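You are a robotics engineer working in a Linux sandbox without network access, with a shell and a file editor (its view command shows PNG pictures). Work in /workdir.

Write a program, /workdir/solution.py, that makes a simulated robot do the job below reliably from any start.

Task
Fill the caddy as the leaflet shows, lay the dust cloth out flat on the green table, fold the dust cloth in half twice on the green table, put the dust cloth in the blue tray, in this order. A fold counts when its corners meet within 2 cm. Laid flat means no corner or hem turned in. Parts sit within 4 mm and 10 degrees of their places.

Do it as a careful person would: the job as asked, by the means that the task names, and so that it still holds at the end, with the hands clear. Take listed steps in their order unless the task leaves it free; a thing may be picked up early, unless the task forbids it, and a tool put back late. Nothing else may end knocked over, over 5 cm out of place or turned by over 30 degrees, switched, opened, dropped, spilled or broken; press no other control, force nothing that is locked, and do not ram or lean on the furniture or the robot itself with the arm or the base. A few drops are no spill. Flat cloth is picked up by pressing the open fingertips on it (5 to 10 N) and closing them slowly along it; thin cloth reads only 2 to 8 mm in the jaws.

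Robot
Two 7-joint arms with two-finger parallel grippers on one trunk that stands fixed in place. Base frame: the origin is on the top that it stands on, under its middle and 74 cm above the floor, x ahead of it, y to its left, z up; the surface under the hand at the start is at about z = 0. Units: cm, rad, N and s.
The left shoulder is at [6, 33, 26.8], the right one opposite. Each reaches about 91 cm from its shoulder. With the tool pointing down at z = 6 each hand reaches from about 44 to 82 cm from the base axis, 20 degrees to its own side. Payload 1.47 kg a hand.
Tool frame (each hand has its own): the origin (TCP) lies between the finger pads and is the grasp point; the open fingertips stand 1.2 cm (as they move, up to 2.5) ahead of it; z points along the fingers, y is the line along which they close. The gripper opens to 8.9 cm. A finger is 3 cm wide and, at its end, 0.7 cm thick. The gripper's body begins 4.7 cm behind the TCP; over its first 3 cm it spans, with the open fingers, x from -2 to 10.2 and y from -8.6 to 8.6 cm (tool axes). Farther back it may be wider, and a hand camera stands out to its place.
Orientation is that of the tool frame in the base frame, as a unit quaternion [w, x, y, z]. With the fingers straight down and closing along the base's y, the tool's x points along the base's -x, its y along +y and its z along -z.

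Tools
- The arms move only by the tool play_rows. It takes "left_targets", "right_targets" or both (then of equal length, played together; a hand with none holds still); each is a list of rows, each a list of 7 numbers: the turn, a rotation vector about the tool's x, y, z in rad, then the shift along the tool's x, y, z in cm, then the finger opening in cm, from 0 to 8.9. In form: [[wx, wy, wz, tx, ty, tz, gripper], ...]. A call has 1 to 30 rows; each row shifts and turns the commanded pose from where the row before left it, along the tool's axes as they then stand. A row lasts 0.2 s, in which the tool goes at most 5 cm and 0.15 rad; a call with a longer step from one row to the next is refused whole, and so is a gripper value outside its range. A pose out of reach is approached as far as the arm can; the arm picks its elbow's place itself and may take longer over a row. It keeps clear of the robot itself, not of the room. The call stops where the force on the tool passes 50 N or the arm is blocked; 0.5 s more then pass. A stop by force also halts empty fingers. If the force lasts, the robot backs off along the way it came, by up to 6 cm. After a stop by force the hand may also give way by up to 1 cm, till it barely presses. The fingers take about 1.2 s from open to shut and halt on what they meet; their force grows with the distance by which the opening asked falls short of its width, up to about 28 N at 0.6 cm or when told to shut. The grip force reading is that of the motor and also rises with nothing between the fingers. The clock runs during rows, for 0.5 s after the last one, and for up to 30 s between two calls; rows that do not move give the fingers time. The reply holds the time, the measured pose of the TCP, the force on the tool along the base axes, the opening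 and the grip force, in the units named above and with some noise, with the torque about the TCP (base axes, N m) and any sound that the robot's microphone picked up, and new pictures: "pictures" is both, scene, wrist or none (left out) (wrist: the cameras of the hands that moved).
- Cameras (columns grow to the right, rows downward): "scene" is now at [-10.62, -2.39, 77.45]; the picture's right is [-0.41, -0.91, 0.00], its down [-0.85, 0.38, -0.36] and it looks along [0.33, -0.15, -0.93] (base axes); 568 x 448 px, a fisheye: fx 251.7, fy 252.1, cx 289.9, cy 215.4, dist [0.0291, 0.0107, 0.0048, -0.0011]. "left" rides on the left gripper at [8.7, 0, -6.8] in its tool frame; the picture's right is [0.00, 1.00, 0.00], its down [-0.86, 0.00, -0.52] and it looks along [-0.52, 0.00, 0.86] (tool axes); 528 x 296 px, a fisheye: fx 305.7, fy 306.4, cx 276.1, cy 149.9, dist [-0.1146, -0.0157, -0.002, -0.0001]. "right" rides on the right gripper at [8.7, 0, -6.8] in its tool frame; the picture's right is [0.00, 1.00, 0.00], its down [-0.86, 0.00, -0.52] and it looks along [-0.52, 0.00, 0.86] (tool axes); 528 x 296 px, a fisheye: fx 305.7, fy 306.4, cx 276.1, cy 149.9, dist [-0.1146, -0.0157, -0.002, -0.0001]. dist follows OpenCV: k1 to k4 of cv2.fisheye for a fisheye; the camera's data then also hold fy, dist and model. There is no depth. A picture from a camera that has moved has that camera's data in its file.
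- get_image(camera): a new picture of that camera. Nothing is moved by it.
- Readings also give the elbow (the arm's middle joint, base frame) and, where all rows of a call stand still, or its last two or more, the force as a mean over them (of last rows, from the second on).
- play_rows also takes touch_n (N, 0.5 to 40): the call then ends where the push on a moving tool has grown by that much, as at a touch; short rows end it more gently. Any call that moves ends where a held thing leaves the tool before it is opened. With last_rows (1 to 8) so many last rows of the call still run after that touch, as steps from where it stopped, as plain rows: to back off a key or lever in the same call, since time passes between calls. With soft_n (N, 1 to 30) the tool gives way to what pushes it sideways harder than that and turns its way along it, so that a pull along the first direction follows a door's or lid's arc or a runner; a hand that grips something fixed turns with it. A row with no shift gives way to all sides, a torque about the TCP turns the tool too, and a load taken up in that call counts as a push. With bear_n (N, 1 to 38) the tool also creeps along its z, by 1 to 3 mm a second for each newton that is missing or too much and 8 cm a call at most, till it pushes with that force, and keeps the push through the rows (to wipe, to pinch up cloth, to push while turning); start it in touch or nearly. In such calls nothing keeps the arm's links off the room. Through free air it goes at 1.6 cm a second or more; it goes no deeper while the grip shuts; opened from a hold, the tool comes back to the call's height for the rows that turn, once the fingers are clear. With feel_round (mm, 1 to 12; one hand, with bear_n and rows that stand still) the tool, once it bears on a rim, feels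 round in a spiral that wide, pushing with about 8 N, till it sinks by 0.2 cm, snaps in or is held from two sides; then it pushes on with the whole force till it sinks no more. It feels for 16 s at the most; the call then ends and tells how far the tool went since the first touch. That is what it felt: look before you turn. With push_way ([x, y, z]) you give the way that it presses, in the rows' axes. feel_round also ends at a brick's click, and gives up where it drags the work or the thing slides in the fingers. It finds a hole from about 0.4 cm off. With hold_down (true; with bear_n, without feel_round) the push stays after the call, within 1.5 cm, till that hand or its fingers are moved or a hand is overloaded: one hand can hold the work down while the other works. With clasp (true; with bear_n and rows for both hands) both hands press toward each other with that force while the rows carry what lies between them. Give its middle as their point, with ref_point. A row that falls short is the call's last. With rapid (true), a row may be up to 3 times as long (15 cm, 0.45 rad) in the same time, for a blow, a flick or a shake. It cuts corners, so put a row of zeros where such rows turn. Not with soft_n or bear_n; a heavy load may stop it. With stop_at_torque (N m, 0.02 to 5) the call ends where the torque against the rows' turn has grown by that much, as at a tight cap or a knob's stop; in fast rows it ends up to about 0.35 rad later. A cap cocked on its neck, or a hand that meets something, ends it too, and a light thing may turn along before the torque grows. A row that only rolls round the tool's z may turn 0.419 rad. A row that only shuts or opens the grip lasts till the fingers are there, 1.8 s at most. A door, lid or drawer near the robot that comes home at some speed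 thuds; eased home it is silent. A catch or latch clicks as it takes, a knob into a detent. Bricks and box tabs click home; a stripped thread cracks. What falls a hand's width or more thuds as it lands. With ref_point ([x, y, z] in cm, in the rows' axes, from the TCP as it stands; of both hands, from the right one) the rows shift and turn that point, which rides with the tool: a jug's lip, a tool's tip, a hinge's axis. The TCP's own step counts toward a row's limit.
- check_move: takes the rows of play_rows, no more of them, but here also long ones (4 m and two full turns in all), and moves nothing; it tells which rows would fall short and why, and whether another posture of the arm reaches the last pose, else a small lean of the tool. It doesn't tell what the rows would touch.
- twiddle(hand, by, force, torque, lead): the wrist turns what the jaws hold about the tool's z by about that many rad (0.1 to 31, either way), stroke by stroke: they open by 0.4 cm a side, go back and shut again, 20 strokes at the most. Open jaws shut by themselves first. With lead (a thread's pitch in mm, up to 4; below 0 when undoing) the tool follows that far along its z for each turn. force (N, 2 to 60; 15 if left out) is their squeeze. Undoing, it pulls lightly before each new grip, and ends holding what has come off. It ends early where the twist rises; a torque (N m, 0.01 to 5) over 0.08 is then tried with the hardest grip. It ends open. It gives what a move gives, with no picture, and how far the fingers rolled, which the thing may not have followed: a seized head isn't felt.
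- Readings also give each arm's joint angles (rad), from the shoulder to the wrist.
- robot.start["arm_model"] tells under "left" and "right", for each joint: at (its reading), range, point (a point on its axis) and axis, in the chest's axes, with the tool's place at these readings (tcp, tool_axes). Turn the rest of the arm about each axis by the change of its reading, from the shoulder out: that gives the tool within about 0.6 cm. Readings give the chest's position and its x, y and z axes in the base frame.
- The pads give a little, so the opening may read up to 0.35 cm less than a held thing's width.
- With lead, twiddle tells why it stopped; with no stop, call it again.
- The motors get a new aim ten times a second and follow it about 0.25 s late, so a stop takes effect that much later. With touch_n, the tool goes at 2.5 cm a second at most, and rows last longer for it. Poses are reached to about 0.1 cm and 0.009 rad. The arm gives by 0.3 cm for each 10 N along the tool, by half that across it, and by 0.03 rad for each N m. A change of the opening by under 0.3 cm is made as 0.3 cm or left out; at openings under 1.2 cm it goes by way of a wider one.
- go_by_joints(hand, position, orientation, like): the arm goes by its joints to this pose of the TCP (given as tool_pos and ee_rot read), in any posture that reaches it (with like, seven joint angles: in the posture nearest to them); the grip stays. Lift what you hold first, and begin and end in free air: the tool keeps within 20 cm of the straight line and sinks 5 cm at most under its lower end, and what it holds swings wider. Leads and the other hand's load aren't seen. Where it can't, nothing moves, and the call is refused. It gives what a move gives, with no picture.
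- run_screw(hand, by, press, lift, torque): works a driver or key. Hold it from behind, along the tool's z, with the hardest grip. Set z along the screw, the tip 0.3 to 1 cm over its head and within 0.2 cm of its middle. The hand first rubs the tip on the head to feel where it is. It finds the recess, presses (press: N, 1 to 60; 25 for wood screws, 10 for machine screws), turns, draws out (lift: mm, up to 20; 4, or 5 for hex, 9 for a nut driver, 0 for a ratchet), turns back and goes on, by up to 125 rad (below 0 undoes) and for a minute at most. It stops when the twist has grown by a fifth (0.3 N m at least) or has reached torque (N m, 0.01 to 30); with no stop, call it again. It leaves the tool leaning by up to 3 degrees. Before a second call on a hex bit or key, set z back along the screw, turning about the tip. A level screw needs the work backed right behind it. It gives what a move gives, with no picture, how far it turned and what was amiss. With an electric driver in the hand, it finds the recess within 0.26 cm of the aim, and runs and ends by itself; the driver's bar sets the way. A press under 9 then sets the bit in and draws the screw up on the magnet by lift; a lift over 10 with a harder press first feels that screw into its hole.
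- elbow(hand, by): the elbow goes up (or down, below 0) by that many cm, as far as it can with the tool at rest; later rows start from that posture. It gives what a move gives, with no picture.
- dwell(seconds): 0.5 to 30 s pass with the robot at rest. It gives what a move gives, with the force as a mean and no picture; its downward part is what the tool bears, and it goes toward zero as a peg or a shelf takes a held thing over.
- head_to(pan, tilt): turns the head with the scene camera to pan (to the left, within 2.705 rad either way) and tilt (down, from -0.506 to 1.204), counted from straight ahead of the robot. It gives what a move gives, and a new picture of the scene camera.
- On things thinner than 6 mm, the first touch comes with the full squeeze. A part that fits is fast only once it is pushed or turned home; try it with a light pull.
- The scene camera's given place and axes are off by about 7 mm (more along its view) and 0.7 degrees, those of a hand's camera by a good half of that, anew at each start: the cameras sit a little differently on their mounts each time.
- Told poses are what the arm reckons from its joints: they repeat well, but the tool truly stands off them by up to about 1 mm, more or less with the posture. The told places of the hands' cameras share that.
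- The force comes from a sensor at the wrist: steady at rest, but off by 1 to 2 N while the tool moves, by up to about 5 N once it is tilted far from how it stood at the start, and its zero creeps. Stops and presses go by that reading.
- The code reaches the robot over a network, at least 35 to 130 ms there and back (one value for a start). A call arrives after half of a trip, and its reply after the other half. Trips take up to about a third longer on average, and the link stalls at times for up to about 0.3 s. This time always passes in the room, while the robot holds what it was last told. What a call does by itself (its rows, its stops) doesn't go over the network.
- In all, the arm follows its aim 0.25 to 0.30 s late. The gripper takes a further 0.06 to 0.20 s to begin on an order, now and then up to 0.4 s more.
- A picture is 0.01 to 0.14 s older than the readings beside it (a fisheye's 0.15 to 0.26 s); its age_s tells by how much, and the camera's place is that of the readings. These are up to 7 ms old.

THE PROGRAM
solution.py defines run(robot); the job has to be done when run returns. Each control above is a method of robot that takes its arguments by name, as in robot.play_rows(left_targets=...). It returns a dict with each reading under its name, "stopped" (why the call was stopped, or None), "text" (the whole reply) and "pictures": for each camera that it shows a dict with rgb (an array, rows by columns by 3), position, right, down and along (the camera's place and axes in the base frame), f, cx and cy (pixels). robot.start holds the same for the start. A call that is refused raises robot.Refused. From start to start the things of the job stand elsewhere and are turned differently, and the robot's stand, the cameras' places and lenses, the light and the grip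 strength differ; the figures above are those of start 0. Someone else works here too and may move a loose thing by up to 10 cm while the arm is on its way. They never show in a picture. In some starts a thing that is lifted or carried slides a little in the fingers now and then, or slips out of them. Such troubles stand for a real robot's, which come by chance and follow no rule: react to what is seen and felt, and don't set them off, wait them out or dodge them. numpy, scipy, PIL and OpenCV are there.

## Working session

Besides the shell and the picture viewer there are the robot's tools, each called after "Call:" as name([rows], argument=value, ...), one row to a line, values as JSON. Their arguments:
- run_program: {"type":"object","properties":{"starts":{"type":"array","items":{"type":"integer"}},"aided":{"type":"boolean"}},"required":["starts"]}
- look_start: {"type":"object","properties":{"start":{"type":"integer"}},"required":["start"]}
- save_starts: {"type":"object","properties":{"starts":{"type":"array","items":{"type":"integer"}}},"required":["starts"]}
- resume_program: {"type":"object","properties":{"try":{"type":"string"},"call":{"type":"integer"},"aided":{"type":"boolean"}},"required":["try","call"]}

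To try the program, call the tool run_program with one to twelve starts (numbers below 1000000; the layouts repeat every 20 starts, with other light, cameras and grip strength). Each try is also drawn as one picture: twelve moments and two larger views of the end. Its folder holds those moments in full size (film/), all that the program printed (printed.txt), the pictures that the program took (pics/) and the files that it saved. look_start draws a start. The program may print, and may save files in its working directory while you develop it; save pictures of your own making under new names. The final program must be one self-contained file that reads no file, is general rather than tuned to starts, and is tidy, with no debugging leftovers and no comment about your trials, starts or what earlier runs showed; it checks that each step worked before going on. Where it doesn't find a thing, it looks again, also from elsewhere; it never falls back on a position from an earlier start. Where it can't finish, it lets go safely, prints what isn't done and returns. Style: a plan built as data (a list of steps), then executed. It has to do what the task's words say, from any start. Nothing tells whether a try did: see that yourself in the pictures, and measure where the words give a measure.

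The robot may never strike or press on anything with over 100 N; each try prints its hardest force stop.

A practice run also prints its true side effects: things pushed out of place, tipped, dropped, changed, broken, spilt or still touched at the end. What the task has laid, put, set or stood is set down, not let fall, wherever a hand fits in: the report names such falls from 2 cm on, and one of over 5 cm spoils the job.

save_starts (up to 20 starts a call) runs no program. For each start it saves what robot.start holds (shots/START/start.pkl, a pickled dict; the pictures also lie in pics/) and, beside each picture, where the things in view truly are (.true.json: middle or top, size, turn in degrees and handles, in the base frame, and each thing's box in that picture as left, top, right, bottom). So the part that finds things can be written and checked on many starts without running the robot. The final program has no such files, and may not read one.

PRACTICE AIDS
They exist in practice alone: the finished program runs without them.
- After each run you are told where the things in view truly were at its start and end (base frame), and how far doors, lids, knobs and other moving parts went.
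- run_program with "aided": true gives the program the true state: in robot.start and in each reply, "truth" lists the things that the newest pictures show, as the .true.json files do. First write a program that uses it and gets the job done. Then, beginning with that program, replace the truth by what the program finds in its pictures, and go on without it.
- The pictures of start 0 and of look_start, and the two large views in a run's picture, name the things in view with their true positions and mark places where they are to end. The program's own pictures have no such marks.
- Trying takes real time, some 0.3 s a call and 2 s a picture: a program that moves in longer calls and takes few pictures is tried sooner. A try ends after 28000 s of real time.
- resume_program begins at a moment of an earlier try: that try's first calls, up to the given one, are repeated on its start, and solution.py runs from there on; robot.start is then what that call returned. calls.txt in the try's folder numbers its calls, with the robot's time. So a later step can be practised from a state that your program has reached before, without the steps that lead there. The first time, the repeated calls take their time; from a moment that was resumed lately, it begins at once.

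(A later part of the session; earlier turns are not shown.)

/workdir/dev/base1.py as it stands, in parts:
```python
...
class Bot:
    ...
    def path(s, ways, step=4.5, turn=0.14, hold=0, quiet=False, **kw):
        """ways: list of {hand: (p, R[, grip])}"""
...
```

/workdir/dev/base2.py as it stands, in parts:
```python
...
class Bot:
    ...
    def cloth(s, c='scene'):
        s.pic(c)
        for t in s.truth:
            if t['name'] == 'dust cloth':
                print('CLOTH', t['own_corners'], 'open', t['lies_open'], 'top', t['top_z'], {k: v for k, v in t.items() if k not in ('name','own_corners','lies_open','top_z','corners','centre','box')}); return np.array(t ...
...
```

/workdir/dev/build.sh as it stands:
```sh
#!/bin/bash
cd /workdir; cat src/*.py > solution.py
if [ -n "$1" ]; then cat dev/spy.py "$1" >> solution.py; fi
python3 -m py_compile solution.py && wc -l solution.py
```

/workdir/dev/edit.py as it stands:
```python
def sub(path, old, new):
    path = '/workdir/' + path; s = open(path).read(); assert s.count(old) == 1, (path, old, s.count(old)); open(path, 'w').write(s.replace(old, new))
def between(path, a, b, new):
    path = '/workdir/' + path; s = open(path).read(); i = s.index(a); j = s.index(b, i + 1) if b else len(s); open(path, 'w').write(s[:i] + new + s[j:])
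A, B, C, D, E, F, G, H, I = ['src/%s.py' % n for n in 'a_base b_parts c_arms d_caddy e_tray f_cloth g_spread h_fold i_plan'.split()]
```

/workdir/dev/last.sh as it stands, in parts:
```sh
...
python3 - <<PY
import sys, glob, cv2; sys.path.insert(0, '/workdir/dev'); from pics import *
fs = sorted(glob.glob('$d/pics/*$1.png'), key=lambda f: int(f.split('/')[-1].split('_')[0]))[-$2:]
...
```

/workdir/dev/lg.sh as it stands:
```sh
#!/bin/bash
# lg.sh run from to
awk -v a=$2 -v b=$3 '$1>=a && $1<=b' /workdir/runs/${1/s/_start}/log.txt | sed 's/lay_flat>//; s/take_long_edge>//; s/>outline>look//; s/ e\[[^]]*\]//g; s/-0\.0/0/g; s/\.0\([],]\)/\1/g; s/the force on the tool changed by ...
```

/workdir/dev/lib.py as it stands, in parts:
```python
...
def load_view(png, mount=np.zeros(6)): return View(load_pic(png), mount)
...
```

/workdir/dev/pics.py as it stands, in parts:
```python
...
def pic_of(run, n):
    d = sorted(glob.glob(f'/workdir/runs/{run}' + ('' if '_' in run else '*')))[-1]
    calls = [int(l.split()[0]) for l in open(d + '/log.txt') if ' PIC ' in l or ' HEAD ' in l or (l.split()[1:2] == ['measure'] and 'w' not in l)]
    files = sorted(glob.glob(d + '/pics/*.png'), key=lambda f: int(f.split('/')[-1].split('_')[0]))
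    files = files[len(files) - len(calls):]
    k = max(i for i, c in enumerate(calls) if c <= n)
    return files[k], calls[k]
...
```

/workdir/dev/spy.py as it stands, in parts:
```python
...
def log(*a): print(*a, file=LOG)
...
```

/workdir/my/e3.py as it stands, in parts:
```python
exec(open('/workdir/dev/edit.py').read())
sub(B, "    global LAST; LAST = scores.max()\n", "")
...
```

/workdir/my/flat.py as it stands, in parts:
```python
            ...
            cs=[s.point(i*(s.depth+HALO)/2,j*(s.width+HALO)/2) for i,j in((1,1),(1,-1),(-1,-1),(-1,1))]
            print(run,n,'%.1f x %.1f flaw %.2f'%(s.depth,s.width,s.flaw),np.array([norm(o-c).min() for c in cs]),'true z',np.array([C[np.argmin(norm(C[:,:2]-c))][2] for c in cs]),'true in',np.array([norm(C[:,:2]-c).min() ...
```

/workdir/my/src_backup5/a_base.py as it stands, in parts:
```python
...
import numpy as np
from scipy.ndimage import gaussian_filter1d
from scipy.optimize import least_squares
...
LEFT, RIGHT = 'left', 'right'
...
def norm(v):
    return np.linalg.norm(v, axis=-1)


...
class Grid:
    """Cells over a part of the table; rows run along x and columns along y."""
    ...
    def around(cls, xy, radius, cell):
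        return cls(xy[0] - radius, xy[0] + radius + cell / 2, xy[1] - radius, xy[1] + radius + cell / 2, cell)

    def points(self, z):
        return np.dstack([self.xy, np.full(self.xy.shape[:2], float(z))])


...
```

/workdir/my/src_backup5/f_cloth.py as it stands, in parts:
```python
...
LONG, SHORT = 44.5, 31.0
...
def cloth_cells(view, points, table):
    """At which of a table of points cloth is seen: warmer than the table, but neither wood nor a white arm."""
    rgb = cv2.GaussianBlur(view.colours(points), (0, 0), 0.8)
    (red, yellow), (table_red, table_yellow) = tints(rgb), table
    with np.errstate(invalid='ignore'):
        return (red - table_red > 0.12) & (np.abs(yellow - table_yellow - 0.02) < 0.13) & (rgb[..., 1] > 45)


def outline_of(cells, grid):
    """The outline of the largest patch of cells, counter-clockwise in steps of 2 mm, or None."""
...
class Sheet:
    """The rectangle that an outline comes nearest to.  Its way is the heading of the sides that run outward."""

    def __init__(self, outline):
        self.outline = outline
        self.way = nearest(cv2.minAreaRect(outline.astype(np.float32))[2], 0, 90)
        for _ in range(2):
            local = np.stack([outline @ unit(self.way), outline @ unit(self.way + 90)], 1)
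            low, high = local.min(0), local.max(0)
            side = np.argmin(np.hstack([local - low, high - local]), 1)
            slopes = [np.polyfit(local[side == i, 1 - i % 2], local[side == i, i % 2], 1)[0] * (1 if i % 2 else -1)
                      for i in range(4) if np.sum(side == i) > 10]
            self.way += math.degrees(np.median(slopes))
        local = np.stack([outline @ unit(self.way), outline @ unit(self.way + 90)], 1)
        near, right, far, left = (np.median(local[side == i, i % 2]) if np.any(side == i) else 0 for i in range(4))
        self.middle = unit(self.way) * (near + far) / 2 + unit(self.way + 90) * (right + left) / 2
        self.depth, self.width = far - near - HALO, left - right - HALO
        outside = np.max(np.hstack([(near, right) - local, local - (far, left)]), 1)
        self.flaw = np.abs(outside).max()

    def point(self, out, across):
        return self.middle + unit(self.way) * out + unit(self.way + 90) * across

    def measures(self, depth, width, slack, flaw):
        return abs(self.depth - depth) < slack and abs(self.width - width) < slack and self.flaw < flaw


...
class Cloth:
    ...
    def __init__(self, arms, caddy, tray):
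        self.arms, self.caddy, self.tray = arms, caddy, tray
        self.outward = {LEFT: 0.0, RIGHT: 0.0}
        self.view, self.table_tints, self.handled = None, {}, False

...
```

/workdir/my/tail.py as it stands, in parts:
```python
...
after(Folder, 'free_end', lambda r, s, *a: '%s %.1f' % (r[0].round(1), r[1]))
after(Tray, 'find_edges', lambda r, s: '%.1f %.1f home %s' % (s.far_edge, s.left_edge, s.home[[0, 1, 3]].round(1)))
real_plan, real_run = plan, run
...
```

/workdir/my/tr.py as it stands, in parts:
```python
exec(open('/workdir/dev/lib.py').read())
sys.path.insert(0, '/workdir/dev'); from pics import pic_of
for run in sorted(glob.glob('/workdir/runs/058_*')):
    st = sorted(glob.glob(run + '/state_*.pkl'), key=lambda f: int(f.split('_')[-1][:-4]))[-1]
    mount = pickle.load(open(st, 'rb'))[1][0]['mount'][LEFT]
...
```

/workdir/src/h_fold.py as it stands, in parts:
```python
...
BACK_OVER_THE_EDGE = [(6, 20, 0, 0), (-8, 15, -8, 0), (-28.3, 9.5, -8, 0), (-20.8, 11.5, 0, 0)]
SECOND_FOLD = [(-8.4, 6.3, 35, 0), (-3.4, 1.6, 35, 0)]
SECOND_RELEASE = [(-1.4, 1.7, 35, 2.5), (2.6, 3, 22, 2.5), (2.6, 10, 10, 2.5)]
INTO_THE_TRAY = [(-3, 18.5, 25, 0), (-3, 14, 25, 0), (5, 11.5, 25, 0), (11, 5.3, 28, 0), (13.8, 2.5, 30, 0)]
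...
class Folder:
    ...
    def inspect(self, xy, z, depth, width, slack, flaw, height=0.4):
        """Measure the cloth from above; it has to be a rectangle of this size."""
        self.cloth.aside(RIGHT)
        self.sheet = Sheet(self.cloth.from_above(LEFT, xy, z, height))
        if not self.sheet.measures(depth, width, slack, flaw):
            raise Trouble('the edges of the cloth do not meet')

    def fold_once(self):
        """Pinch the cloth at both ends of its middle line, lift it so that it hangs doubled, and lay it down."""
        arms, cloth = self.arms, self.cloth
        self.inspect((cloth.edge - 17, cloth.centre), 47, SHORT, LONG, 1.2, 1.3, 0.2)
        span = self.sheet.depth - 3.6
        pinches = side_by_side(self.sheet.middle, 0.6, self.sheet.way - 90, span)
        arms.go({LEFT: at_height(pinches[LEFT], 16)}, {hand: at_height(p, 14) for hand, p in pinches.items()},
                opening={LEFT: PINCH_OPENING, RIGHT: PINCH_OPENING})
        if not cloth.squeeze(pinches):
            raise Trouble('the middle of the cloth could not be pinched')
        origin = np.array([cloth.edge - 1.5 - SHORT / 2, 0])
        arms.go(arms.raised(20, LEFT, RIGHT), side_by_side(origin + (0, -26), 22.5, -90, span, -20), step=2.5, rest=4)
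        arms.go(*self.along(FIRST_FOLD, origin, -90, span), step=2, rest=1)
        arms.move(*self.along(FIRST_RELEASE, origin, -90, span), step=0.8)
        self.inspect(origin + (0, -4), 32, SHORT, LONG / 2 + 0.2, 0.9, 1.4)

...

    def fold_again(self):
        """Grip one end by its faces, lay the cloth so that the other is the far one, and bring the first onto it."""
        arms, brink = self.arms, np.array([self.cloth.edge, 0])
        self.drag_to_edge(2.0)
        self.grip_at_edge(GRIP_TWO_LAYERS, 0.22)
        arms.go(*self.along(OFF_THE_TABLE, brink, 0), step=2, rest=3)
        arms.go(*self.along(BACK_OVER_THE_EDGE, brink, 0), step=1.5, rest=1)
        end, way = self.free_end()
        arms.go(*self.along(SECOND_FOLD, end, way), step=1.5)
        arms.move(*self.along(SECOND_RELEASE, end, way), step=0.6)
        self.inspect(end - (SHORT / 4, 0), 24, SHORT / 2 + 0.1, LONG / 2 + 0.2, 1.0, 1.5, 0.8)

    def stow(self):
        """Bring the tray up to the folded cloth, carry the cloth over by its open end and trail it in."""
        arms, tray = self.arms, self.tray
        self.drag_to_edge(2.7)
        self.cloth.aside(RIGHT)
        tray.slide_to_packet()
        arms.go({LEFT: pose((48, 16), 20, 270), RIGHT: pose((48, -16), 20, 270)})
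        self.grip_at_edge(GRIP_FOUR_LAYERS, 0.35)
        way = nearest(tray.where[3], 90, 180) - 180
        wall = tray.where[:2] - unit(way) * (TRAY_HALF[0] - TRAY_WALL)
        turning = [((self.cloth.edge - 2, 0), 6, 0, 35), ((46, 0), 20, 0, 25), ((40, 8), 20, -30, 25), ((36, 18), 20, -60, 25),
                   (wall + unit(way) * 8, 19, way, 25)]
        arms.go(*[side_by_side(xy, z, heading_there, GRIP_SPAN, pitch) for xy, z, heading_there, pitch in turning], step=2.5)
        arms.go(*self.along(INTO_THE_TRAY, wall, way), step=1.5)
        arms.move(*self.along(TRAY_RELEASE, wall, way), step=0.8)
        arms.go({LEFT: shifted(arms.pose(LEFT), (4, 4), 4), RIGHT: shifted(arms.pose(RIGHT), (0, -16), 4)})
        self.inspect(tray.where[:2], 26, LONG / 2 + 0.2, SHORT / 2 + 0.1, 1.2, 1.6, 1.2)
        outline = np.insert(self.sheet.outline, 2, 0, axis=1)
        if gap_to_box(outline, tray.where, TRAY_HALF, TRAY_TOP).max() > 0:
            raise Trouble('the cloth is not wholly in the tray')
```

View /workdir/my/a.png

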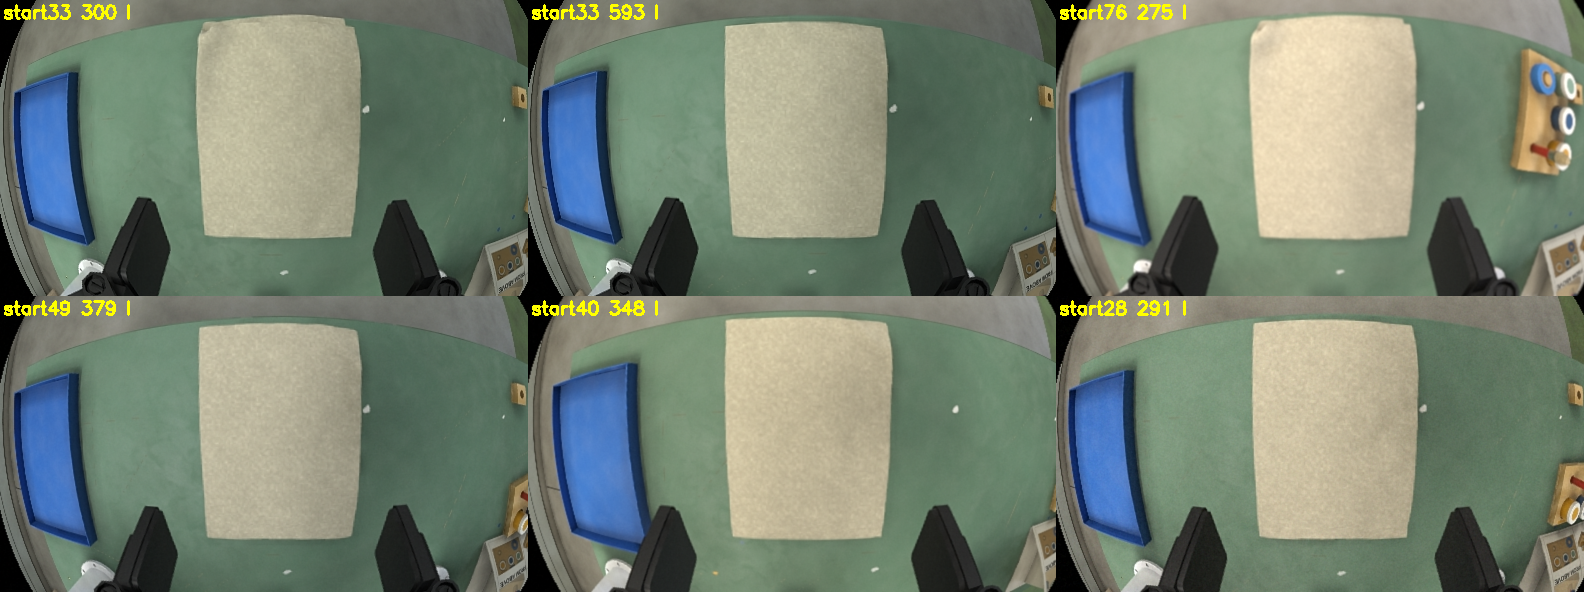

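```bash
cd /workdir; dev/lg.sh 058s33 287 300 250; echo; dev/lg.sh 058s76 262 275 250; echo; dev/lg.sh 058s40 335 348 250
```

```text
287 attempt>fold_once>inspect>from_above t540 l[32.4,-7.5,47,180.1,21.2,-0.1] F[0,-0.1,-0.2] w8.88 
288 attempt>fold_once>inspect>from_above>cells>look PIC left [[20.8,-30.2,0.1],[52.2,-29.8,0.1],[52,14.7,0.1],[20.8,14.8,0.2]] 1.0 0.9
289 attempt>fold_once t544 l[50.4,-7.6,14,179.9,-0.1,0.2] F[-0.3,0,-0.2] w5.59 r[23.1,-7.6,14,179.9,0.2,-0.1] F[0.8,-0.5,-0.4] w5.59 
290 attempt>fold_once>squeeze t545 l[50.5,-7.6,6.4,179.9,-0.1,0.2] F[-0.2,0,0.1] w5.59 r[23.2,-7.6,6.5,180.3,-0.3,0.2] F[0.4,-0.2,0.1] w5.59 
291 attempt>fold_once>squeeze t547 l[50.5,-7.6,3.2,180.5,-0.2,-0.3] F[-0.1,-0.3,0] w5.59 r[23.2,-7.7,3.2,180.5,0.1,0.2] F[0.5,-0.4,-0.1] w5.59 
292 attempt>fold_once>squeeze t551 l[50.8,-7.7,2.7,180.3,0.3,-0.2] F[-0.6,0.8,5.9] w0.35 r[23.2,-7.5,2.6,179.9,0.3,0.5] F[0.3,-0.6,5.5] w0.27 
293 attempt>fold_once t556 l[50.5,-25,24.4,180.1,-0.4,-19.7] F[-0.7,-0.6,0.2] w0.24 r[23.1,-25.1,25,180.3,0.1,-20.5] F[0.5,-0.5,-0.3] w0.27 
294 attempt>fold_once>mind_elbows t557 r[23.2,-25.1,25,180.3,0.1,-20.5] F[0.6,0,-0.2] w0.27  right hand out of reach, approached as far as the arm can: row 1
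295 attempt>fold_once t562 l[50.7,6.5,2.9,180,-0.1,-38.2] F[-1.1,-0.9,0.7] w0.24 r[23.3,6.6,3,179.8,-0.2,-38.1] F[0.5,-0.7,0.5] w0.27 
296 attempt>fold_once t566 l[50.6,12.1,11.2,180,0.5,-30.2] F[-0.9,-0.8,0.5] w4.0 r[23.2,12,11.2,180,0.1,-30.1] F[0.5,-0.3,0.1] w4.0 
297 attempt>fold_once>inspect>aside t570 r[30.1,-48.1,31.8,155,-0.3,0.4] F[0.3,-0.5,-0.3] w4.0 
298 attempt>fold_once>inspect>from_above>mind_elbows t571 r[30.1,-48,31.8,155,-0.2,0] F[0.5,-0.4,-0.3] w4.0  right hand out of reach, approached as far as the arm can: row 1
299 attempt>fold_once>inspect>from_above t573 l[36.9,-4,32,179.8,20.8,0.1] F[0.2,0.2,0] w8.88 
300 attempt>fold_once>inspect>from_above>cells>look PIC left [[21.2,-15.8,0.1],[52.7,-15.1,0.1],[53.8,-13.7,0.1],[22.6,-15.7,0.1]] 0.53 1.9

262 attempt>is_flat>from_above>cells>look PIC left [[20.8,-22.1,0.1],[52.1,-21.9,0.4],[52.3,22.8,0.1],[21,23.2,0.1]] 1.0 0.6
263 attempt>fold_once>inspect>aside t515 r[30,-48,32,154.9,0.1,0] F[0.4,0.7,0.1] w0.0 
264 attempt>fold_once>inspect>from_above t516 l[32.4,0.5,47.1,180,21,-0.2] F[-0.3,0.1,-0.1] w8.88 
265 attempt>fold_once>inspect>from_above>cells>look PIC left [[20.8,-22.1,0.1],[52.1,-21.9,0.4],[52.3,22.8,0.1],[21,23.2,0.1]] 1.0 0.6
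266 attempt>fold_once t522 l[50.6,0.6,13.9,180.1,0.1,0.2] F[-0.4,0.1,0.2] w5.57 r[22.9,0.4,14,180,-0.3,0.2] F[0.3,0.5,0.1] w5.57 
267 attempt>fold_once>squeeze t523 l[50.4,0.5,6.5,180.1,0.1,0.2] F[0.1,0.1,-0.2] w5.57 r[22.8,0.5,6.5,180,0.1,-0.3] F[0.2,0.5,-0.1] w5.57 
268 attempt>fold_once>squeeze t526 l[50.5,0.6,3.2,179.8,-0.2,-0.3] F[-0.7,0,0] w5.57 r[22.8,0.6,3.2,179.9,0.1,0.2] F[0.3,0.5,0] w5.57 
269 attempt>fold_once>squeeze t531 l[50.7,0.4,2.7,179.9,0.2,0.1] F[-0.7,0.8,6] w0.44 r[22.9,0.7,2.6,179.9,0.5,0.1] F[0.2,-0.3,6.1] w0.23 
270 attempt>fold_once t536 l[50.7,-24.9,24.5,179.8,-0.6,-20.1] F[-0.2,-0.4,-0.2] w0.28 r[23.2,-25.2,24.6,180.2,-0.2,-19.9] F[1.1,0.6,0.4] w0.23 
271 attempt>fold_once t542 l[50.7,6.5,3,180,0.1,-38.1] F[-0.3,-0.8,-0.4] w0.28 r[23,6.5,3,180,-0.2,-38.2] F[1.7,1,0.7] w0.23 
272 attempt>fold_once t545 l[50.7,11.9,11.2,180.4,0.1,-30] F[0.1,-0.7,-0.1] w4.0 r[23,12,11.2,180,0.2,-29.9] F[1.3,0.9,0.7] w4.05 
273 attempt>fold_once>inspect>aside t549 r[30,-48,32,155,-0.1,-0.1] F[0.2,0.5,0] w4.05 
274 attempt>fold_once>inspect>from_above t552 l[36.8,-3.9,32.1,179.8,21.1,0] F[-0.4,0.1,0.1] w8.83 
275 attempt>fold_once>inspect>from_above>cells>look PIC left [[21.2,-15.8,0.3],[52.4,-15.4,0.6],[53.3,-14.4,0.1],[22,-15.8,0.1]] 0.53 1.8

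335 attempt>fold_once>inspect>from_above>mind_elbows t655 r[30,-48,32,154.8,0.2,-0.2] F[0.1,0,0.4] w0.0  right hand out of reach, approached as far as the arm can: row 1
336 attempt>fold_once>inspect>from_above t656 l[32.5,-7.5,47,180,21.1,-0.2] F[-0.6,0.7,-0.3] w8.84 
337 attempt>fold_once>inspect>from_above>cells>look PIC left [[21.4,-30.2,0.1],[52.6,-30.1,0.1],[52.6,14.6,0.5],[21.3,14.7,1.1]] 1.0 1.1
338 attempt>fold_once t660 l[50.9,-7.4,14,180.9,0,0.3] F[-0.4,0.3,0.1] w5.56 r[23.3,-7.9,14,181,-0.2,-0.2] F[0.4,0.2,0.7] w5.56 
339 attempt>fold_once>squeeze>mind_elbows t661 r[23.3,-8,14,181.1,-0.2,0.1] F[0.4,-0.1,0.6] w5.56  right hand out of reach, approached as far as the arm can: row 1
340 attempt>fold_once>squeeze t663 l[51,-7.5,6.5,180.9,-0.3,0.2] F[-0.4,0.1,0.1] w5.56 r[23.5,-7.9,6.5,181,0.1,-0.2] F[0.2,0,0.4] w5.56 
341 attempt>fold_once>squeeze t665 l[51,-7.4,3.2,180.9,0.1,-0.3] F[-0.5,0.5,-0.2] w5.56 r[23.5,-7.9,3.2,180.9,0.2,-0.1] F[0.4,0.5,0.9] w5.56 
342 attempt>fold_once>squeeze t674 l[51.1,-7.6,2.7,181,0.5,-0.6] F[-0.7,1.3,6.5] w0.8 r[23.6,-7.8,2.7,180.5,0.2,0.3] F[0.3,-0.1,6.5] w0.27 
343 attempt>fold_once t678 l[50.7,-25,24.4,179.8,-0.5,-19.7] F[-0.9,0.3,-0.1] w0.27 r[23.5,-25.2,24.8,180.3,0.1,-20.3] F[0.4,-0.1,0.4] w0.27 
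344 attempt>fold_once t683 l[50.8,6.6,3,180,0.2,-38] F[-1.7,0,-0.1] w0.27 r[23.2,6.6,3,180.1,-0.1,-37.8] F[0.4,0.1,0.6] w0.27 
345 attempt>fold_once t687 l[50.9,12.1,11.1,180.2,-0.2,-30] F[-1.4,0.3,0.1] w3.97 r[23.4,12.1,11.2,180,0.1,-30] F[0.6,0,0.6] w3.99 
346 attempt>fold_once>inspect>aside t691 r[29.7,-48.1,32,154.8,-0.1,-0.1] F[0.2,-0.1,0.7] w3.99 
347 attempt>fold_once>inspect>from_above t693 l[36.9,-3.9,32,179.9,21.2,0.1] F[-0.7,0.6,-0.3] w8.88 
348 attempt>fold_once>inspect>from_above>cells>look PIC left [[21.3,-15.6,0.3],[52.2,-15.6,0.3],[52.6,-15.5,0.1],[21.1,-15.8,0.1]] 0.52 1.0
```

```bash
cd /workdir; cat > my/f1.py <<'E'
import glob, re, numpy as np
for d in sorted(glob.glob('/workdir/runs/0[456]*')):
    try: L = open(d + '/log.txt').read().split('\n')
    except Exception: continue
    C = None; last = None
    for i, l in enumerate(L):
        w = l.split()
        if len(w) > 4 and w[2] == 'PIC' and w[4].startswith('[['):
            C = np.array(eval(w[4]))
            if last is not None and 'fold_once' in w[1]:
                ds = sorted(np.linalg.norm(C[a] - C[b]) for a in range(4) for b in range(a))[:2]
                print(d[-11:], *last, 'gaps', np.round(ds, 1), 'top', w[6]); last = None
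        if len(w) > 4 and 'fold_once>squeeze' in w[1] and 'mind' not in w[1] and C is not None:
            m = re.findall(r'([lr])\[([^\]]*)\] F\[[^\]]*\] w([\d.]+)', l)
            if len(m) == 2 and float(m[0][2]) < 2:
                xs = np.sort(C[:, 0]); near, far = xs[:2].mean(), xs[2:].mean()
                xl, xr = [float(k[1].split(',')[0]) for k in m]
                last = ('far inset %.1f w %s' % (far - xl, m[0][2]), 'near inset %.1f w %s' % (xr - near, m[1][2]))
E
python3 my/f1.py
```

```text
/051_start0 far inset 1.7 w 0.26 near inset 2.3 w 0.23 gaps [0.3 0.3] top 0.8
052_start14 far inset 1.5 w 0.28 near inset 2.6 w 0.28 gaps [0.3 0.4] top 0.6
/052_start3 far inset 1.2 w 0.28 near inset 2.4 w 0.24 gaps [0.3 0.6] top 0.9
/052_start9 far inset 1.8 w 0.27 near inset 2.0 w 0.27 gaps [0.3 0.5] top 1.0
/052_start9 far inset 1.9 w 0.27 near inset 2.1 w 0.27 gaps [0.6 0.6] top 2.3
053_start21 far inset 1.6 w 0.27 near inset 2.1 w 0.23 gaps [0.5 0.5] top 0.9
053_start25 far inset 1.3 w 0.29 near inset 2.2 w 0.29 gaps [0.2 0.7] top 0.8
053_start28 far inset 1.7 w 0.28 near inset 2.4 w 0.28 gaps [0.4 0.5] top 0.9
053_start28 far inset 1.4 w 0.28 near inset 2.3 w 0.28 gaps [0.4 0.6] top 0.9
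053_start36 far inset 1.8 w 0.24 near inset 2.2 w 0.65 gaps [0.6 0.9] top 2.2
058_start33 far inset 1.3 w 0.35 near inset 2.4 w 0.27 gaps [1.4 1.8] top 1.9
058_start33 far inset 1.4 w 0.27 near inset 2.4 w 0.24 gaps [0.2 0.4] top 1.0
058_start40 far inset 1.5 w 0.8 near inset 2.2 w 0.27 gaps [0.3 0.5] top 1.0
058_start42 far inset 1.6 w 0.29 near inset 2.2 w 0.29 gaps [0.3 0.3] top 0.9
058_start49 far inset 1.4 w 0.29 near inset 2.2 w 0.29 gaps [0.2 0.4] top 1.1
058_start76 far inset 1.5 w 0.44 near inset 2.0 w 0.23 gaps [0.8 1.4] top 1.8
```

```bash
cd /workdir; cat dev/lib.py | head -40; ls runs/058_start33 | head -30; ls runs/058_start33/pics | tail -4
```

```text
import glob, json, pickle, time, sys
for f in sorted(glob.glob('/workdir/src/*.py')): exec(compile(open(f).read(), f, 'exec'))
np.set_printoptions(precision=2, suppress=True, linewidth=160)
def load_pic(png):
    d = json.load(open(png[:-4] + '.json')); d['rgb'] = cv2.imread(png)[..., ::-1].copy(); return d
def load_view(png, mount=np.zeros(6)): return View(load_pic(png), mount)
def save(name, im): cv2.imwrite('/workdir/my/' + name, np.nan_to_num(im).clip(0, 255).astype(np.uint8)[..., ::-1] if im.ndim == 3 else np.nan_to_num(im).clip(0,255).astype(np.uint8))
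calls.txt
film
film.png
log.txt
pics
printed.txt
res.txt
solution.py
state_0.pkl
state_11.pkl
state_114.pkl
state_156.pkl
state_285.pkl
state_300.pkl
state_321.pkl
state_33.pkl
state_355.pkl
state_406.pkl
state_48.pkl
state_579.pkl
state_593.pkl
state_614.pkl
state_656.pkl
state_679.pkl
state_68.pkl
state_83.pkl
state_98.pkl
state_99.pkl
726_left.json
726_left.png
735_left.json
735_left.png
```

```bash
cd /workdir; cat > my/e1.py <<'E'
exec(open('/workdir/dev/edit.py').read())
sub(A, "from scipy.ndimage import gaussian_filter1d", "from scipy.ndimage import gaussian_filter1d, grey_opening")
sub(F, '''    """The rectangle that an outline comes nearest to.  Its way is the heading of the sides that run outward."""
''', '''    """The rectangle that an outline comes nearest to.

    Its way is the heading of the sides that run outward; its flaw is how far the outline strays from it,
    not counting specks on the table that touch the cloth.
    """
''')
sub(F, "self.flaw = np.abs(outside).max()", "self.flaw = np.abs(grey_opening(outside, 15, mode='wrap')).max()")
sub(H, "SECOND_FOLD = [(-8.4, 6.3, 35, 0), (-3.4, 1.6, 35, 0)]", "SECOND_FOLD = [(-7.6, 6.3, 35, 0), (-2.6, 1.6, 35, 0)]")
sub(H, "SECOND_RELEASE = [(-1.4, 1.7, 35, 2.5), (2.6, 3, 22, 2.5), (2.6, 10, 10, 2.5)]", "SECOND_RELEASE = [(-0.6, 1.7, 35, 2.5), (3.4, 3, 22, 2.5), (3.4, 10, 10, 2.5)]")
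sub(H, "span = self.sheet.depth - 3.6", "span = self.sheet.depth - 4.6")
E
python3 my/e1.py; cat > my/f2.py <<'E'
exec(open('/workdir/dev/lib.py').read())
sys.path.insert(0, '/workdir/dev'); import pics as P
import os
for d in sorted(sum([glob.glob('/workdir/runs/' + a + '*') for a in sys.argv[1:]], [])):
    st = sorted(glob.glob(d + '/state_*.pkl'), key=lambda f: int(f.split('_')[-1][:-4]))
    if not st: continue
    _, S = pickle.load(open(st[-1], 'rb'))
    for l in open(d + '/log.txt'):
        w = l.split()
        if len(w) > 4 and w[2] == 'PIC' and ('inspect' in w[1] or 'is_flat' in w[1]) and w[4].startswith('[['):
            C = np.array(eval(w[4])); f, _ = P.pic_of(os.path.basename(d), int(w[0]))
            v = load_view(f, S[0]['mount'][LEFT]); xy = C.mean(0)[:2]
            flat = float(w[5]) > 0.7; h = 0.3 if flat else 0.4 if 'fold_once' in w[1] else 0.8 if 'fold_again' in w[1] else 1.2
            g = Grid.around(xy, 32 if flat else 27, 0.12); x, y = np.moveaxis(g.xy, -1, 0)
            on = (x > 6) & (x < S[2]['far_edge'] - 0.6) & (y < S[2]['left_edge'] - 2)
            o = outline_of(cloth_cells(v, g.points(h), S[3]['table_tints'][LEFT]) & on, g)
            if o is None: continue
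            s = Sheet(o); ds = np.sort([norm(C[a] - C[b]) for a in range(4) for b in range(a)])
            print(d[-11:], w[0], w[1].replace('attempt>', '')[:10].ljust(10), '%.1f x %.1f flaw %.2f' % (s.depth, s.width, s.flaw), 'true', ds.round(1), w[5], w[6])
E
python3 my/f2.py 051 052 053 054 058 060 | sort -k3,3 -s
```

```text
/051_start0 262 fold_again 15.1 x 22.0 flaw 0.48 true [0.3 0.5 0.6 0.7 0.8 0.8] 0.26 2.0
053_start25 284 fold_again 14.9 x 21.8 flaw 0.32 true [0.4 0.5 0.5 0.6 0.8 0.9] 0.26 1.9
053_start28 312 fold_again 15.0 x 22.0 flaw 0.43 true [0.3 0.5 0.6 0.7 0.9 1.3] 0.27 1.9
053_start28 752 fold_again 15.0 x 22.1 flaw 0.39 true [0.4 0.5 0.7 0.7 0.9 1. ] 0.27 1.9
058_start33 321 fold_again 15.1 x 22.1 flaw 0.43 true [0.8 1.3 2.  2.  2.1 2.3] 0.25 2.2
058_start33 614 fold_again 15.1 x 21.8 flaw 0.49 true [0.3 0.3 0.6 0.7 0.8 0.9] 0.26 1.8
058_start40 369 fold_again 15.2 x 21.9 flaw 0.37 true [0.4 0.7 0.8 1.  1.  1.1] 0.26 2.2
058_start42 357 fold_again 15.5 x 22.1 flaw 0.44 true [0.5 0.5 0.7 1.1 1.1 1.3] 0.27 2.4
058_start49 400 fold_again 15.3 x 22.1 flaw 0.67 true [0.2 0.7 0.8 0.9 1.3 1.5] 0.26 2.5
058_start76 296 fold_again 15.2 x 22.1 flaw 0.39 true [0.4 0.7 0.7 0.7 1.  1.1] 0.26 2.4
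/051_start0 235 fold_once> 30.9 x 44.6 flaw 0.68 true [31.1 31.2 44.3 44.5 54.1 54.3] 1.0 0.8
/051_start0 245 fold_once> 30.7 x 22.0 flaw 0.53 true [ 0.3  0.3 31.  31.1 31.2 31.3] 0.52 0.8
052_start14 274 fold_once> 30.9 x 44.8 flaw 0.50 true [31.3 31.5 44.6 44.9 54.6 54.7] 1.0 0.9
052_start14 286 fold_once> 30.4 x 22.1 flaw 0.34 true [ 0.3  0.4 31.3 31.4 31.5 31.6] 0.52 0.6
/052_start3 264 fold_once> 30.7 x 44.7 flaw 0.62 true [31.  31.1 44.4 44.7 54.  54.6] 1.0 0.8
/052_start3 276 fold_once> 29.5 x 22.0 flaw 0.39 true [ 0.3  0.6 30.8 31.  31.1 31.3] 0.52 0.9
/052_start9 174 fold_once> 31.1 x 45.0 flaw 0.48 true [31.2 31.4 45.  45.3 54.9 55. ] 1.0 0.8
/052_start9 185 fold_once> 29.5 x 22.1 flaw 0.39 true [ 0.3  0.5 30.9 31.  31.4 31.5] 0.52 1.0
/052_start9 308 fold_once> 30.8 x 44.9 flaw 0.61 true [31.1 31.2 44.6 44.9 54.4 54.7] 1.0 1.0
/052_start9 320 fold_once> 29.8 x 21.9 flaw 0.79 true [ 0.6  0.6 30.9 31.1 31.5 31.7] 0.51 2.3
053_start21 269 fold_once> 31.0 x 45.0 flaw 0.56 true [31.2 31.3 44.9 44.9 54.3 55.1] 1.0 0.7
053_start21 281 fold_once> 31.1 x 22.2 flaw 0.49 true [ 0.5  0.5 30.8 31.2 31.2 31.6] 0.52 0.9
053_start25 253 fold_once> 30.7 x 43.8 flaw 0.97 true [30.4 31.3 43.3 45.4 53.4 54.7] 0.98 0.9
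053_start25 264 fold_once> 30.9 x 21.9 flaw 0.53 true [ 0.2  0.7 30.9 31.  31.4 31.5] 0.52 0.8
053_start28 279 fold_once> 30.7 x 44.7 flaw 0.60 true [31.2 31.5 44.5 44.6 54.3 54.6] 1.0 0.8
053_start28 291 fold_once> 31.0 x 22.2 flaw 0.64 true [ 0.4  0.5 31.1 31.2 31.4 31.5] 0.52 0.9
053_start28 719 fold_once> 31.1 x 44.7 flaw 0.61 true [31.3 31.4 44.5 44.5 54.3 54.5] 1.0 0.8
053_start28 731 fold_once> 31.1 x 22.2 flaw 0.53 true [ 0.4  0.6 31.1 31.2 31.3 31.4] 0.52 0.9
053_start36 254 fold_once> 30.9 x 45.0 flaw 0.62 true [31.4 31.4 44.5 45.  54.3 55. ] 1.0 0.8
053_start36 266 fold_once> 31.3 x 22.0 flaw 1.09 true [ 0.6  0.9 30.8 31.3 31.6 32.1] 0.52 2.2
058_start33 288 fold_once> 30.9 x 44.5 flaw 0.62 true [31.2 31.4 44.5 45.  54.5 54.7] 1.0 0.9
058_start33 300 fold_once> 31.3 x 22.1 flaw 0.86 true [ 1.4  1.8 30.1 31.3 31.5 32.7] 0.53 1.9
058_start33 582 fold_once> 30.8 x 44.5 flaw 0.62 true [31.2 31.2 44.2 44.6 54.1 54.4] 1.0 0.9
058_start33 593 fold_once> 30.9 x 22.1 flaw 0.61 true [ 0.2  0.4 30.9 31.  31.1 31.2] 0.52 1.0
058_start40 337 fold_once> 31.1 x 44.6 flaw 0.55 true [31.2 31.3 44.7 44.9 54.6 54.7] 1.0 1.1
058_start40 348 fold_once> 31.1 x 22.0 flaw 0.45 true [ 0.3  0.5 30.9 31.1 31.3 31.5] 0.52 1.0
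058_start42 324 fold_once> 30.9 x 44.7 flaw 0.55 true [31.1 31.2 44.7 44.7 54.3 54.7] 1.0 0.8
058_start42 336 fold_once> 31.0 x 22.2 flaw 0.45 true [ 0.3  0.3 30.9 31.  31.1 31.2] 0.52 0.9
058_start49 367 fold_once> 30.9 x 44.7 flaw 0.57 true [31.  31.  44.5 44.7 54.  54.6] 1.0 0.7
058_start49 379 fold_once> 30.9 x 22.1 flaw 0.65 true [ 0.2  0.4 30.7 30.9 31.  31.2] 0.52 1.1
058_start76 265 fold_once> 31.1 x 45.0 flaw 0.54 true [31.3 31.3 44.7 45.3 54.8 54.8] 1.0 0.6
058_start76 275 fold_once> 31.6 x 22.3 flaw 0.82 true [ 0.8  1.4 30.4 31.2 31.3 32.1] 0.53 1.8
/051_start0 232 lay_flat>i 30.8 x 44.7 flaw 0.71 true [31.1 31.2 44.3 44.5 54.1 54.3] 1.0 0.8
/051_start7 164 lay_flat>i 30.9 x 44.8 flaw 1.66 true [31.  31.4 44.5 45.1 54.5 54.8] 1.0 1.1
/051_start7 196 lay_flat>i 31.0 x 44.8 flaw 1.41 true [31.  31.3 44.6 45.2 54.5 54.8] 1.0 1.1
/051_start7 228 lay_flat>i 31.0 x 44.8 flaw 1.82 true [31.4 31.5 44.6 45.2 54.5 55.2] 1.0 1.1
052_start14 271 lay_flat>i 30.9 x 44.7 flaw 0.45 true [31.3 31.5 44.6 44.9 54.6 54.7] 1.0 0.9
052_start16 285 lay_flat>i 30.9 x 44.7 flaw 1.01 true [30.9 31.1 44.1 44.7 53.6 54.7] 1.0 0.9
052_start16 318 lay_flat>i 31.0 x 44.8 flaw 1.02 true [30.9 31.2 44.  44.4 53.3 54.8] 1.0 1.3
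/052_start3 261 lay_flat>i 30.7 x 44.6 flaw 0.63 true [31.  31.1 44.4 44.7 54.  54.6] 1.0 0.8
/052_start9 171 lay_flat>i 31.1 x 45.0 flaw 0.54 true [31.2 31.4 45.  45.3 54.9 55. ] 1.0 0.8
/052_start9 305 lay_flat>i 30.8 x 44.9 flaw 0.60 true [31.1 31.2 44.6 44.9 54.4 54.7] 1.0 1.0
053_start21 233 lay_flat>i 30.5 x 43.9 flaw 1.61 true [29.  30.9 43.5 45.5 52.6 54.7] 0.96 1.7
053_start21 266 lay_flat>i 31.0 x 45.1 flaw 0.60 true [31.2 31.3 44.9 44.9 54.3 55.1] 1.0 0.7
053_start24 237 lay_flat>i 30.2 x 43.6 flaw 2.55 true [28.1 30.2 38.9 45.  46.8 54.8] 0.95 1.9
053_start24 338 lay_flat>i 28.7 x 43.6 flaw 2.81 true [23.4 30.  44.1 45.3 51.8 52.1] 0.89 3.5
053_start25 250 lay_flat>i 30.7 x 43.8 flaw 0.98 true [30.4 31.3 43.3 45.4 53.4 54.7] 0.98 0.9
053_start25 509 lay_flat>i 29.9 x 43.4 flaw 1.69 true [29.4 30.5 41.  45.4 51.4 53.6] 0.94 2.4
053_start25 619 lay_flat>i 30.2 x 42.4 flaw 2.98 true [29.1 29.9 40.5 41.5 48.1 52.8] 0.9 2.3
053_start26 273 lay_flat>i 30.1 x 42.0 flaw 3.01 true [25.5 30.4 41.5 45.  50.1 52.7] 0.91 3.5
053_start26 450 lay_flat>i 28.9 x 43.5 flaw 2.32 true [23.5 26.7 39.7 45.2 49.1 49.3] 0.9 1.9
053_start28 243 lay_flat>i 30.3 x 44.1 flaw 1.37 true [30.7 31.1 43.3 45.3 53.  55. ] 0.97 0.6
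053_start28 276 lay_flat>i 30.7 x 44.7 flaw 0.59 true [31.2 31.5 44.5 44.6 54.3 54.6] 1.0 0.8
053_start28 683 lay_flat>i 27.8 x 43.5 flaw 2.66 true [23.9 30.8 42.6 45.4 50.5 52.7] 0.89 2.1
053_start28 716 lay_flat>i 31.1 x 44.7 flaw 0.54 true [31.3 31.4 44.5 44.5 54.3 54.5] 1.0 0.8
053_start36 210 lay_flat>i 30.4 x 44.2 flaw 1.14 true [30.6 30.7 42.9 45.8 53.3 54.4] 0.97 1.3
053_start36 251 lay_flat>i 30.9 x 44.9 flaw 0.63 true [31.4 31.4 44.5 45.  54.3 55. ] 1.0 0.8
058_start33 252 lay_flat>i 30.3 x 43.5 flaw 1.52 true [28.8 30.3 44.  45.2 53.2 53.8] 0.95 1.8
058_start33 285 lay_flat>i 31.0 x 44.5 flaw 0.70 true [31.2 31.4 44.5 45.  54.5 54.7] 1.0 0.9
058_start33 546 lay_flat>i 29.3 x 42.3 flaw 2.79 true [24.2 30.7 42.5 45.  51.5 51.6] 0.9 3.5
058_start33 579 lay_flat>i 30.9 x 44.5 flaw 0.61 true [31.2 31.2 44.2 44.6 54.1 54.4] 1.0 0.9
058_start40 299 lay_flat>i 29.0 x 44.1 flaw 2.92 true [21.9 31.2 43.9 45.4 48.7 54.6] 0.92 2.0
058_start40 333 lay_flat>i 31.0 x 44.7 flaw 0.50 true [31.2 31.3 44.7 44.9 54.6 54.7] 1.0 1.1
058_start42 288 lay_flat>i 30.2 x 44.0 flaw 1.58 true [30.3 30.5 43.1 45.3 52.7 54.6] 0.97 1.1
058_start42 321 lay_flat>i 31.1 x 44.7 flaw 0.60 true [31.1 31.2 44.7 44.7 54.3 54.7] 1.0 0.8
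058_start49 331 lay_flat>i 30.2 x 44.1 flaw 2.55 true [28.1 30.7 39.7 45.5 48.4 54.7] 0.97 2.0
058_start49 364 lay_flat>i 30.9 x 44.7 flaw 0.59 true [31.  31.  44.5 44.7 54.  54.6] 1.0 0.7
058_start76 222 lay_flat>i 30.5 x 44.2 flaw 1.55 true [30.6 30.8 42.5 45.5 52.6 54.6] 0.97 1.6
058_start76 262 lay_flat>i 31.1 x 44.9 flaw 0.51 true [31.3 31.3 44.7 45.3 54.8 54.8] 1.0 0.6
/051_start0 291 stow>inspe 21.5 x 14.7 flaw 0.44 true [0.4 0.5 0.5 0.6 0.8 0.9] 0.26 2.5
053_start25 329 stow>inspe 23.1 x 16.0 flaw 1.88 true [ 0.5  2.6 14.2 14.4 16.2 16.4] 0.28 4.0
053_start28 347 stow>inspe 22.6 x 16.8 flaw 3.35 true [ 1.   1.3 15.9 16.2 16.3 16.6] 0.29 4.5
053_start28 787 stow>inspe 21.3 x 15.6 flaw 1.44 true [ 0.7  1.7 13.9 14.3 14.4 14.7] 0.27 4.5
058_start33 355 stow>inspe 21.7 x 14.4 flaw 1.17 true [1.4 1.5 1.7 3.3 3.7 4.7] 0.26 5.1
058_start33 656 stow>inspe 21.5 x 14.7 flaw 0.63 true [0.5 0.6 0.8 1.2 1.2 1.6] 0.27 2.2
058_start40 400 stow>inspe 21.6 x 14.7 flaw 0.50 true [0.4 0.6 0.7 0.9 0.9 1.3] 0.26 2.0
058_start42 389 stow>inspe 21.6 x 14.8 flaw 0.80 true [0.4 0.7 1.  1.3 1.5 1.7] 0.27 2.8
058_start49 434 stow>inspe 21.7 x 14.8 flaw 0.79 true [0.3 0.8 1.1 1.3 1.8 2. ] 0.26 3.0
058_start76 330 stow>inspe 21.5 x 14.5 flaw 0.80 true [0.1 0.5 0.5 1.  1.5 1.5] 0.25 4.7
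```

```bash
cd /workdir; cat > my/e1.py <<'E'
exec(open('/workdir/dev/edit.py').read())
sub(H, "self.inspect(origin + (0, -4), 32, SHORT, LONG / 2 + 0.2, 0.9, 1.4)", "self.inspect(origin + (0, -4), 32, SHORT, LONG / 2 - 0.2, 0.7, 0.75)")
sub(H, "SHORT / 2 + 0.1, LONG / 2 + 0.2, 1.0, 1.5, 0.8)", "SHORT / 2 - 0.5, LONG / 2 - 0.2, 0.7, 0.9, 0.8)")
sub(H, "LONG / 2 + 0.2, SHORT / 2 + 0.1, 1.2, 1.6, 1.2)", "LONG / 2 - 0.6, SHORT / 2 - 0.8, 0.8, 1.1, 1.2)")
E
python3 my/e1.py; python3 dev/pics.py 1.0 3 051s7:164,228 052s16:285; (cat dev/tail_full.py; echo "FRESH_STARTS = 2") > my/tail.py; dev/build.sh my/tail.py
```

```text
1857 solution.py
```

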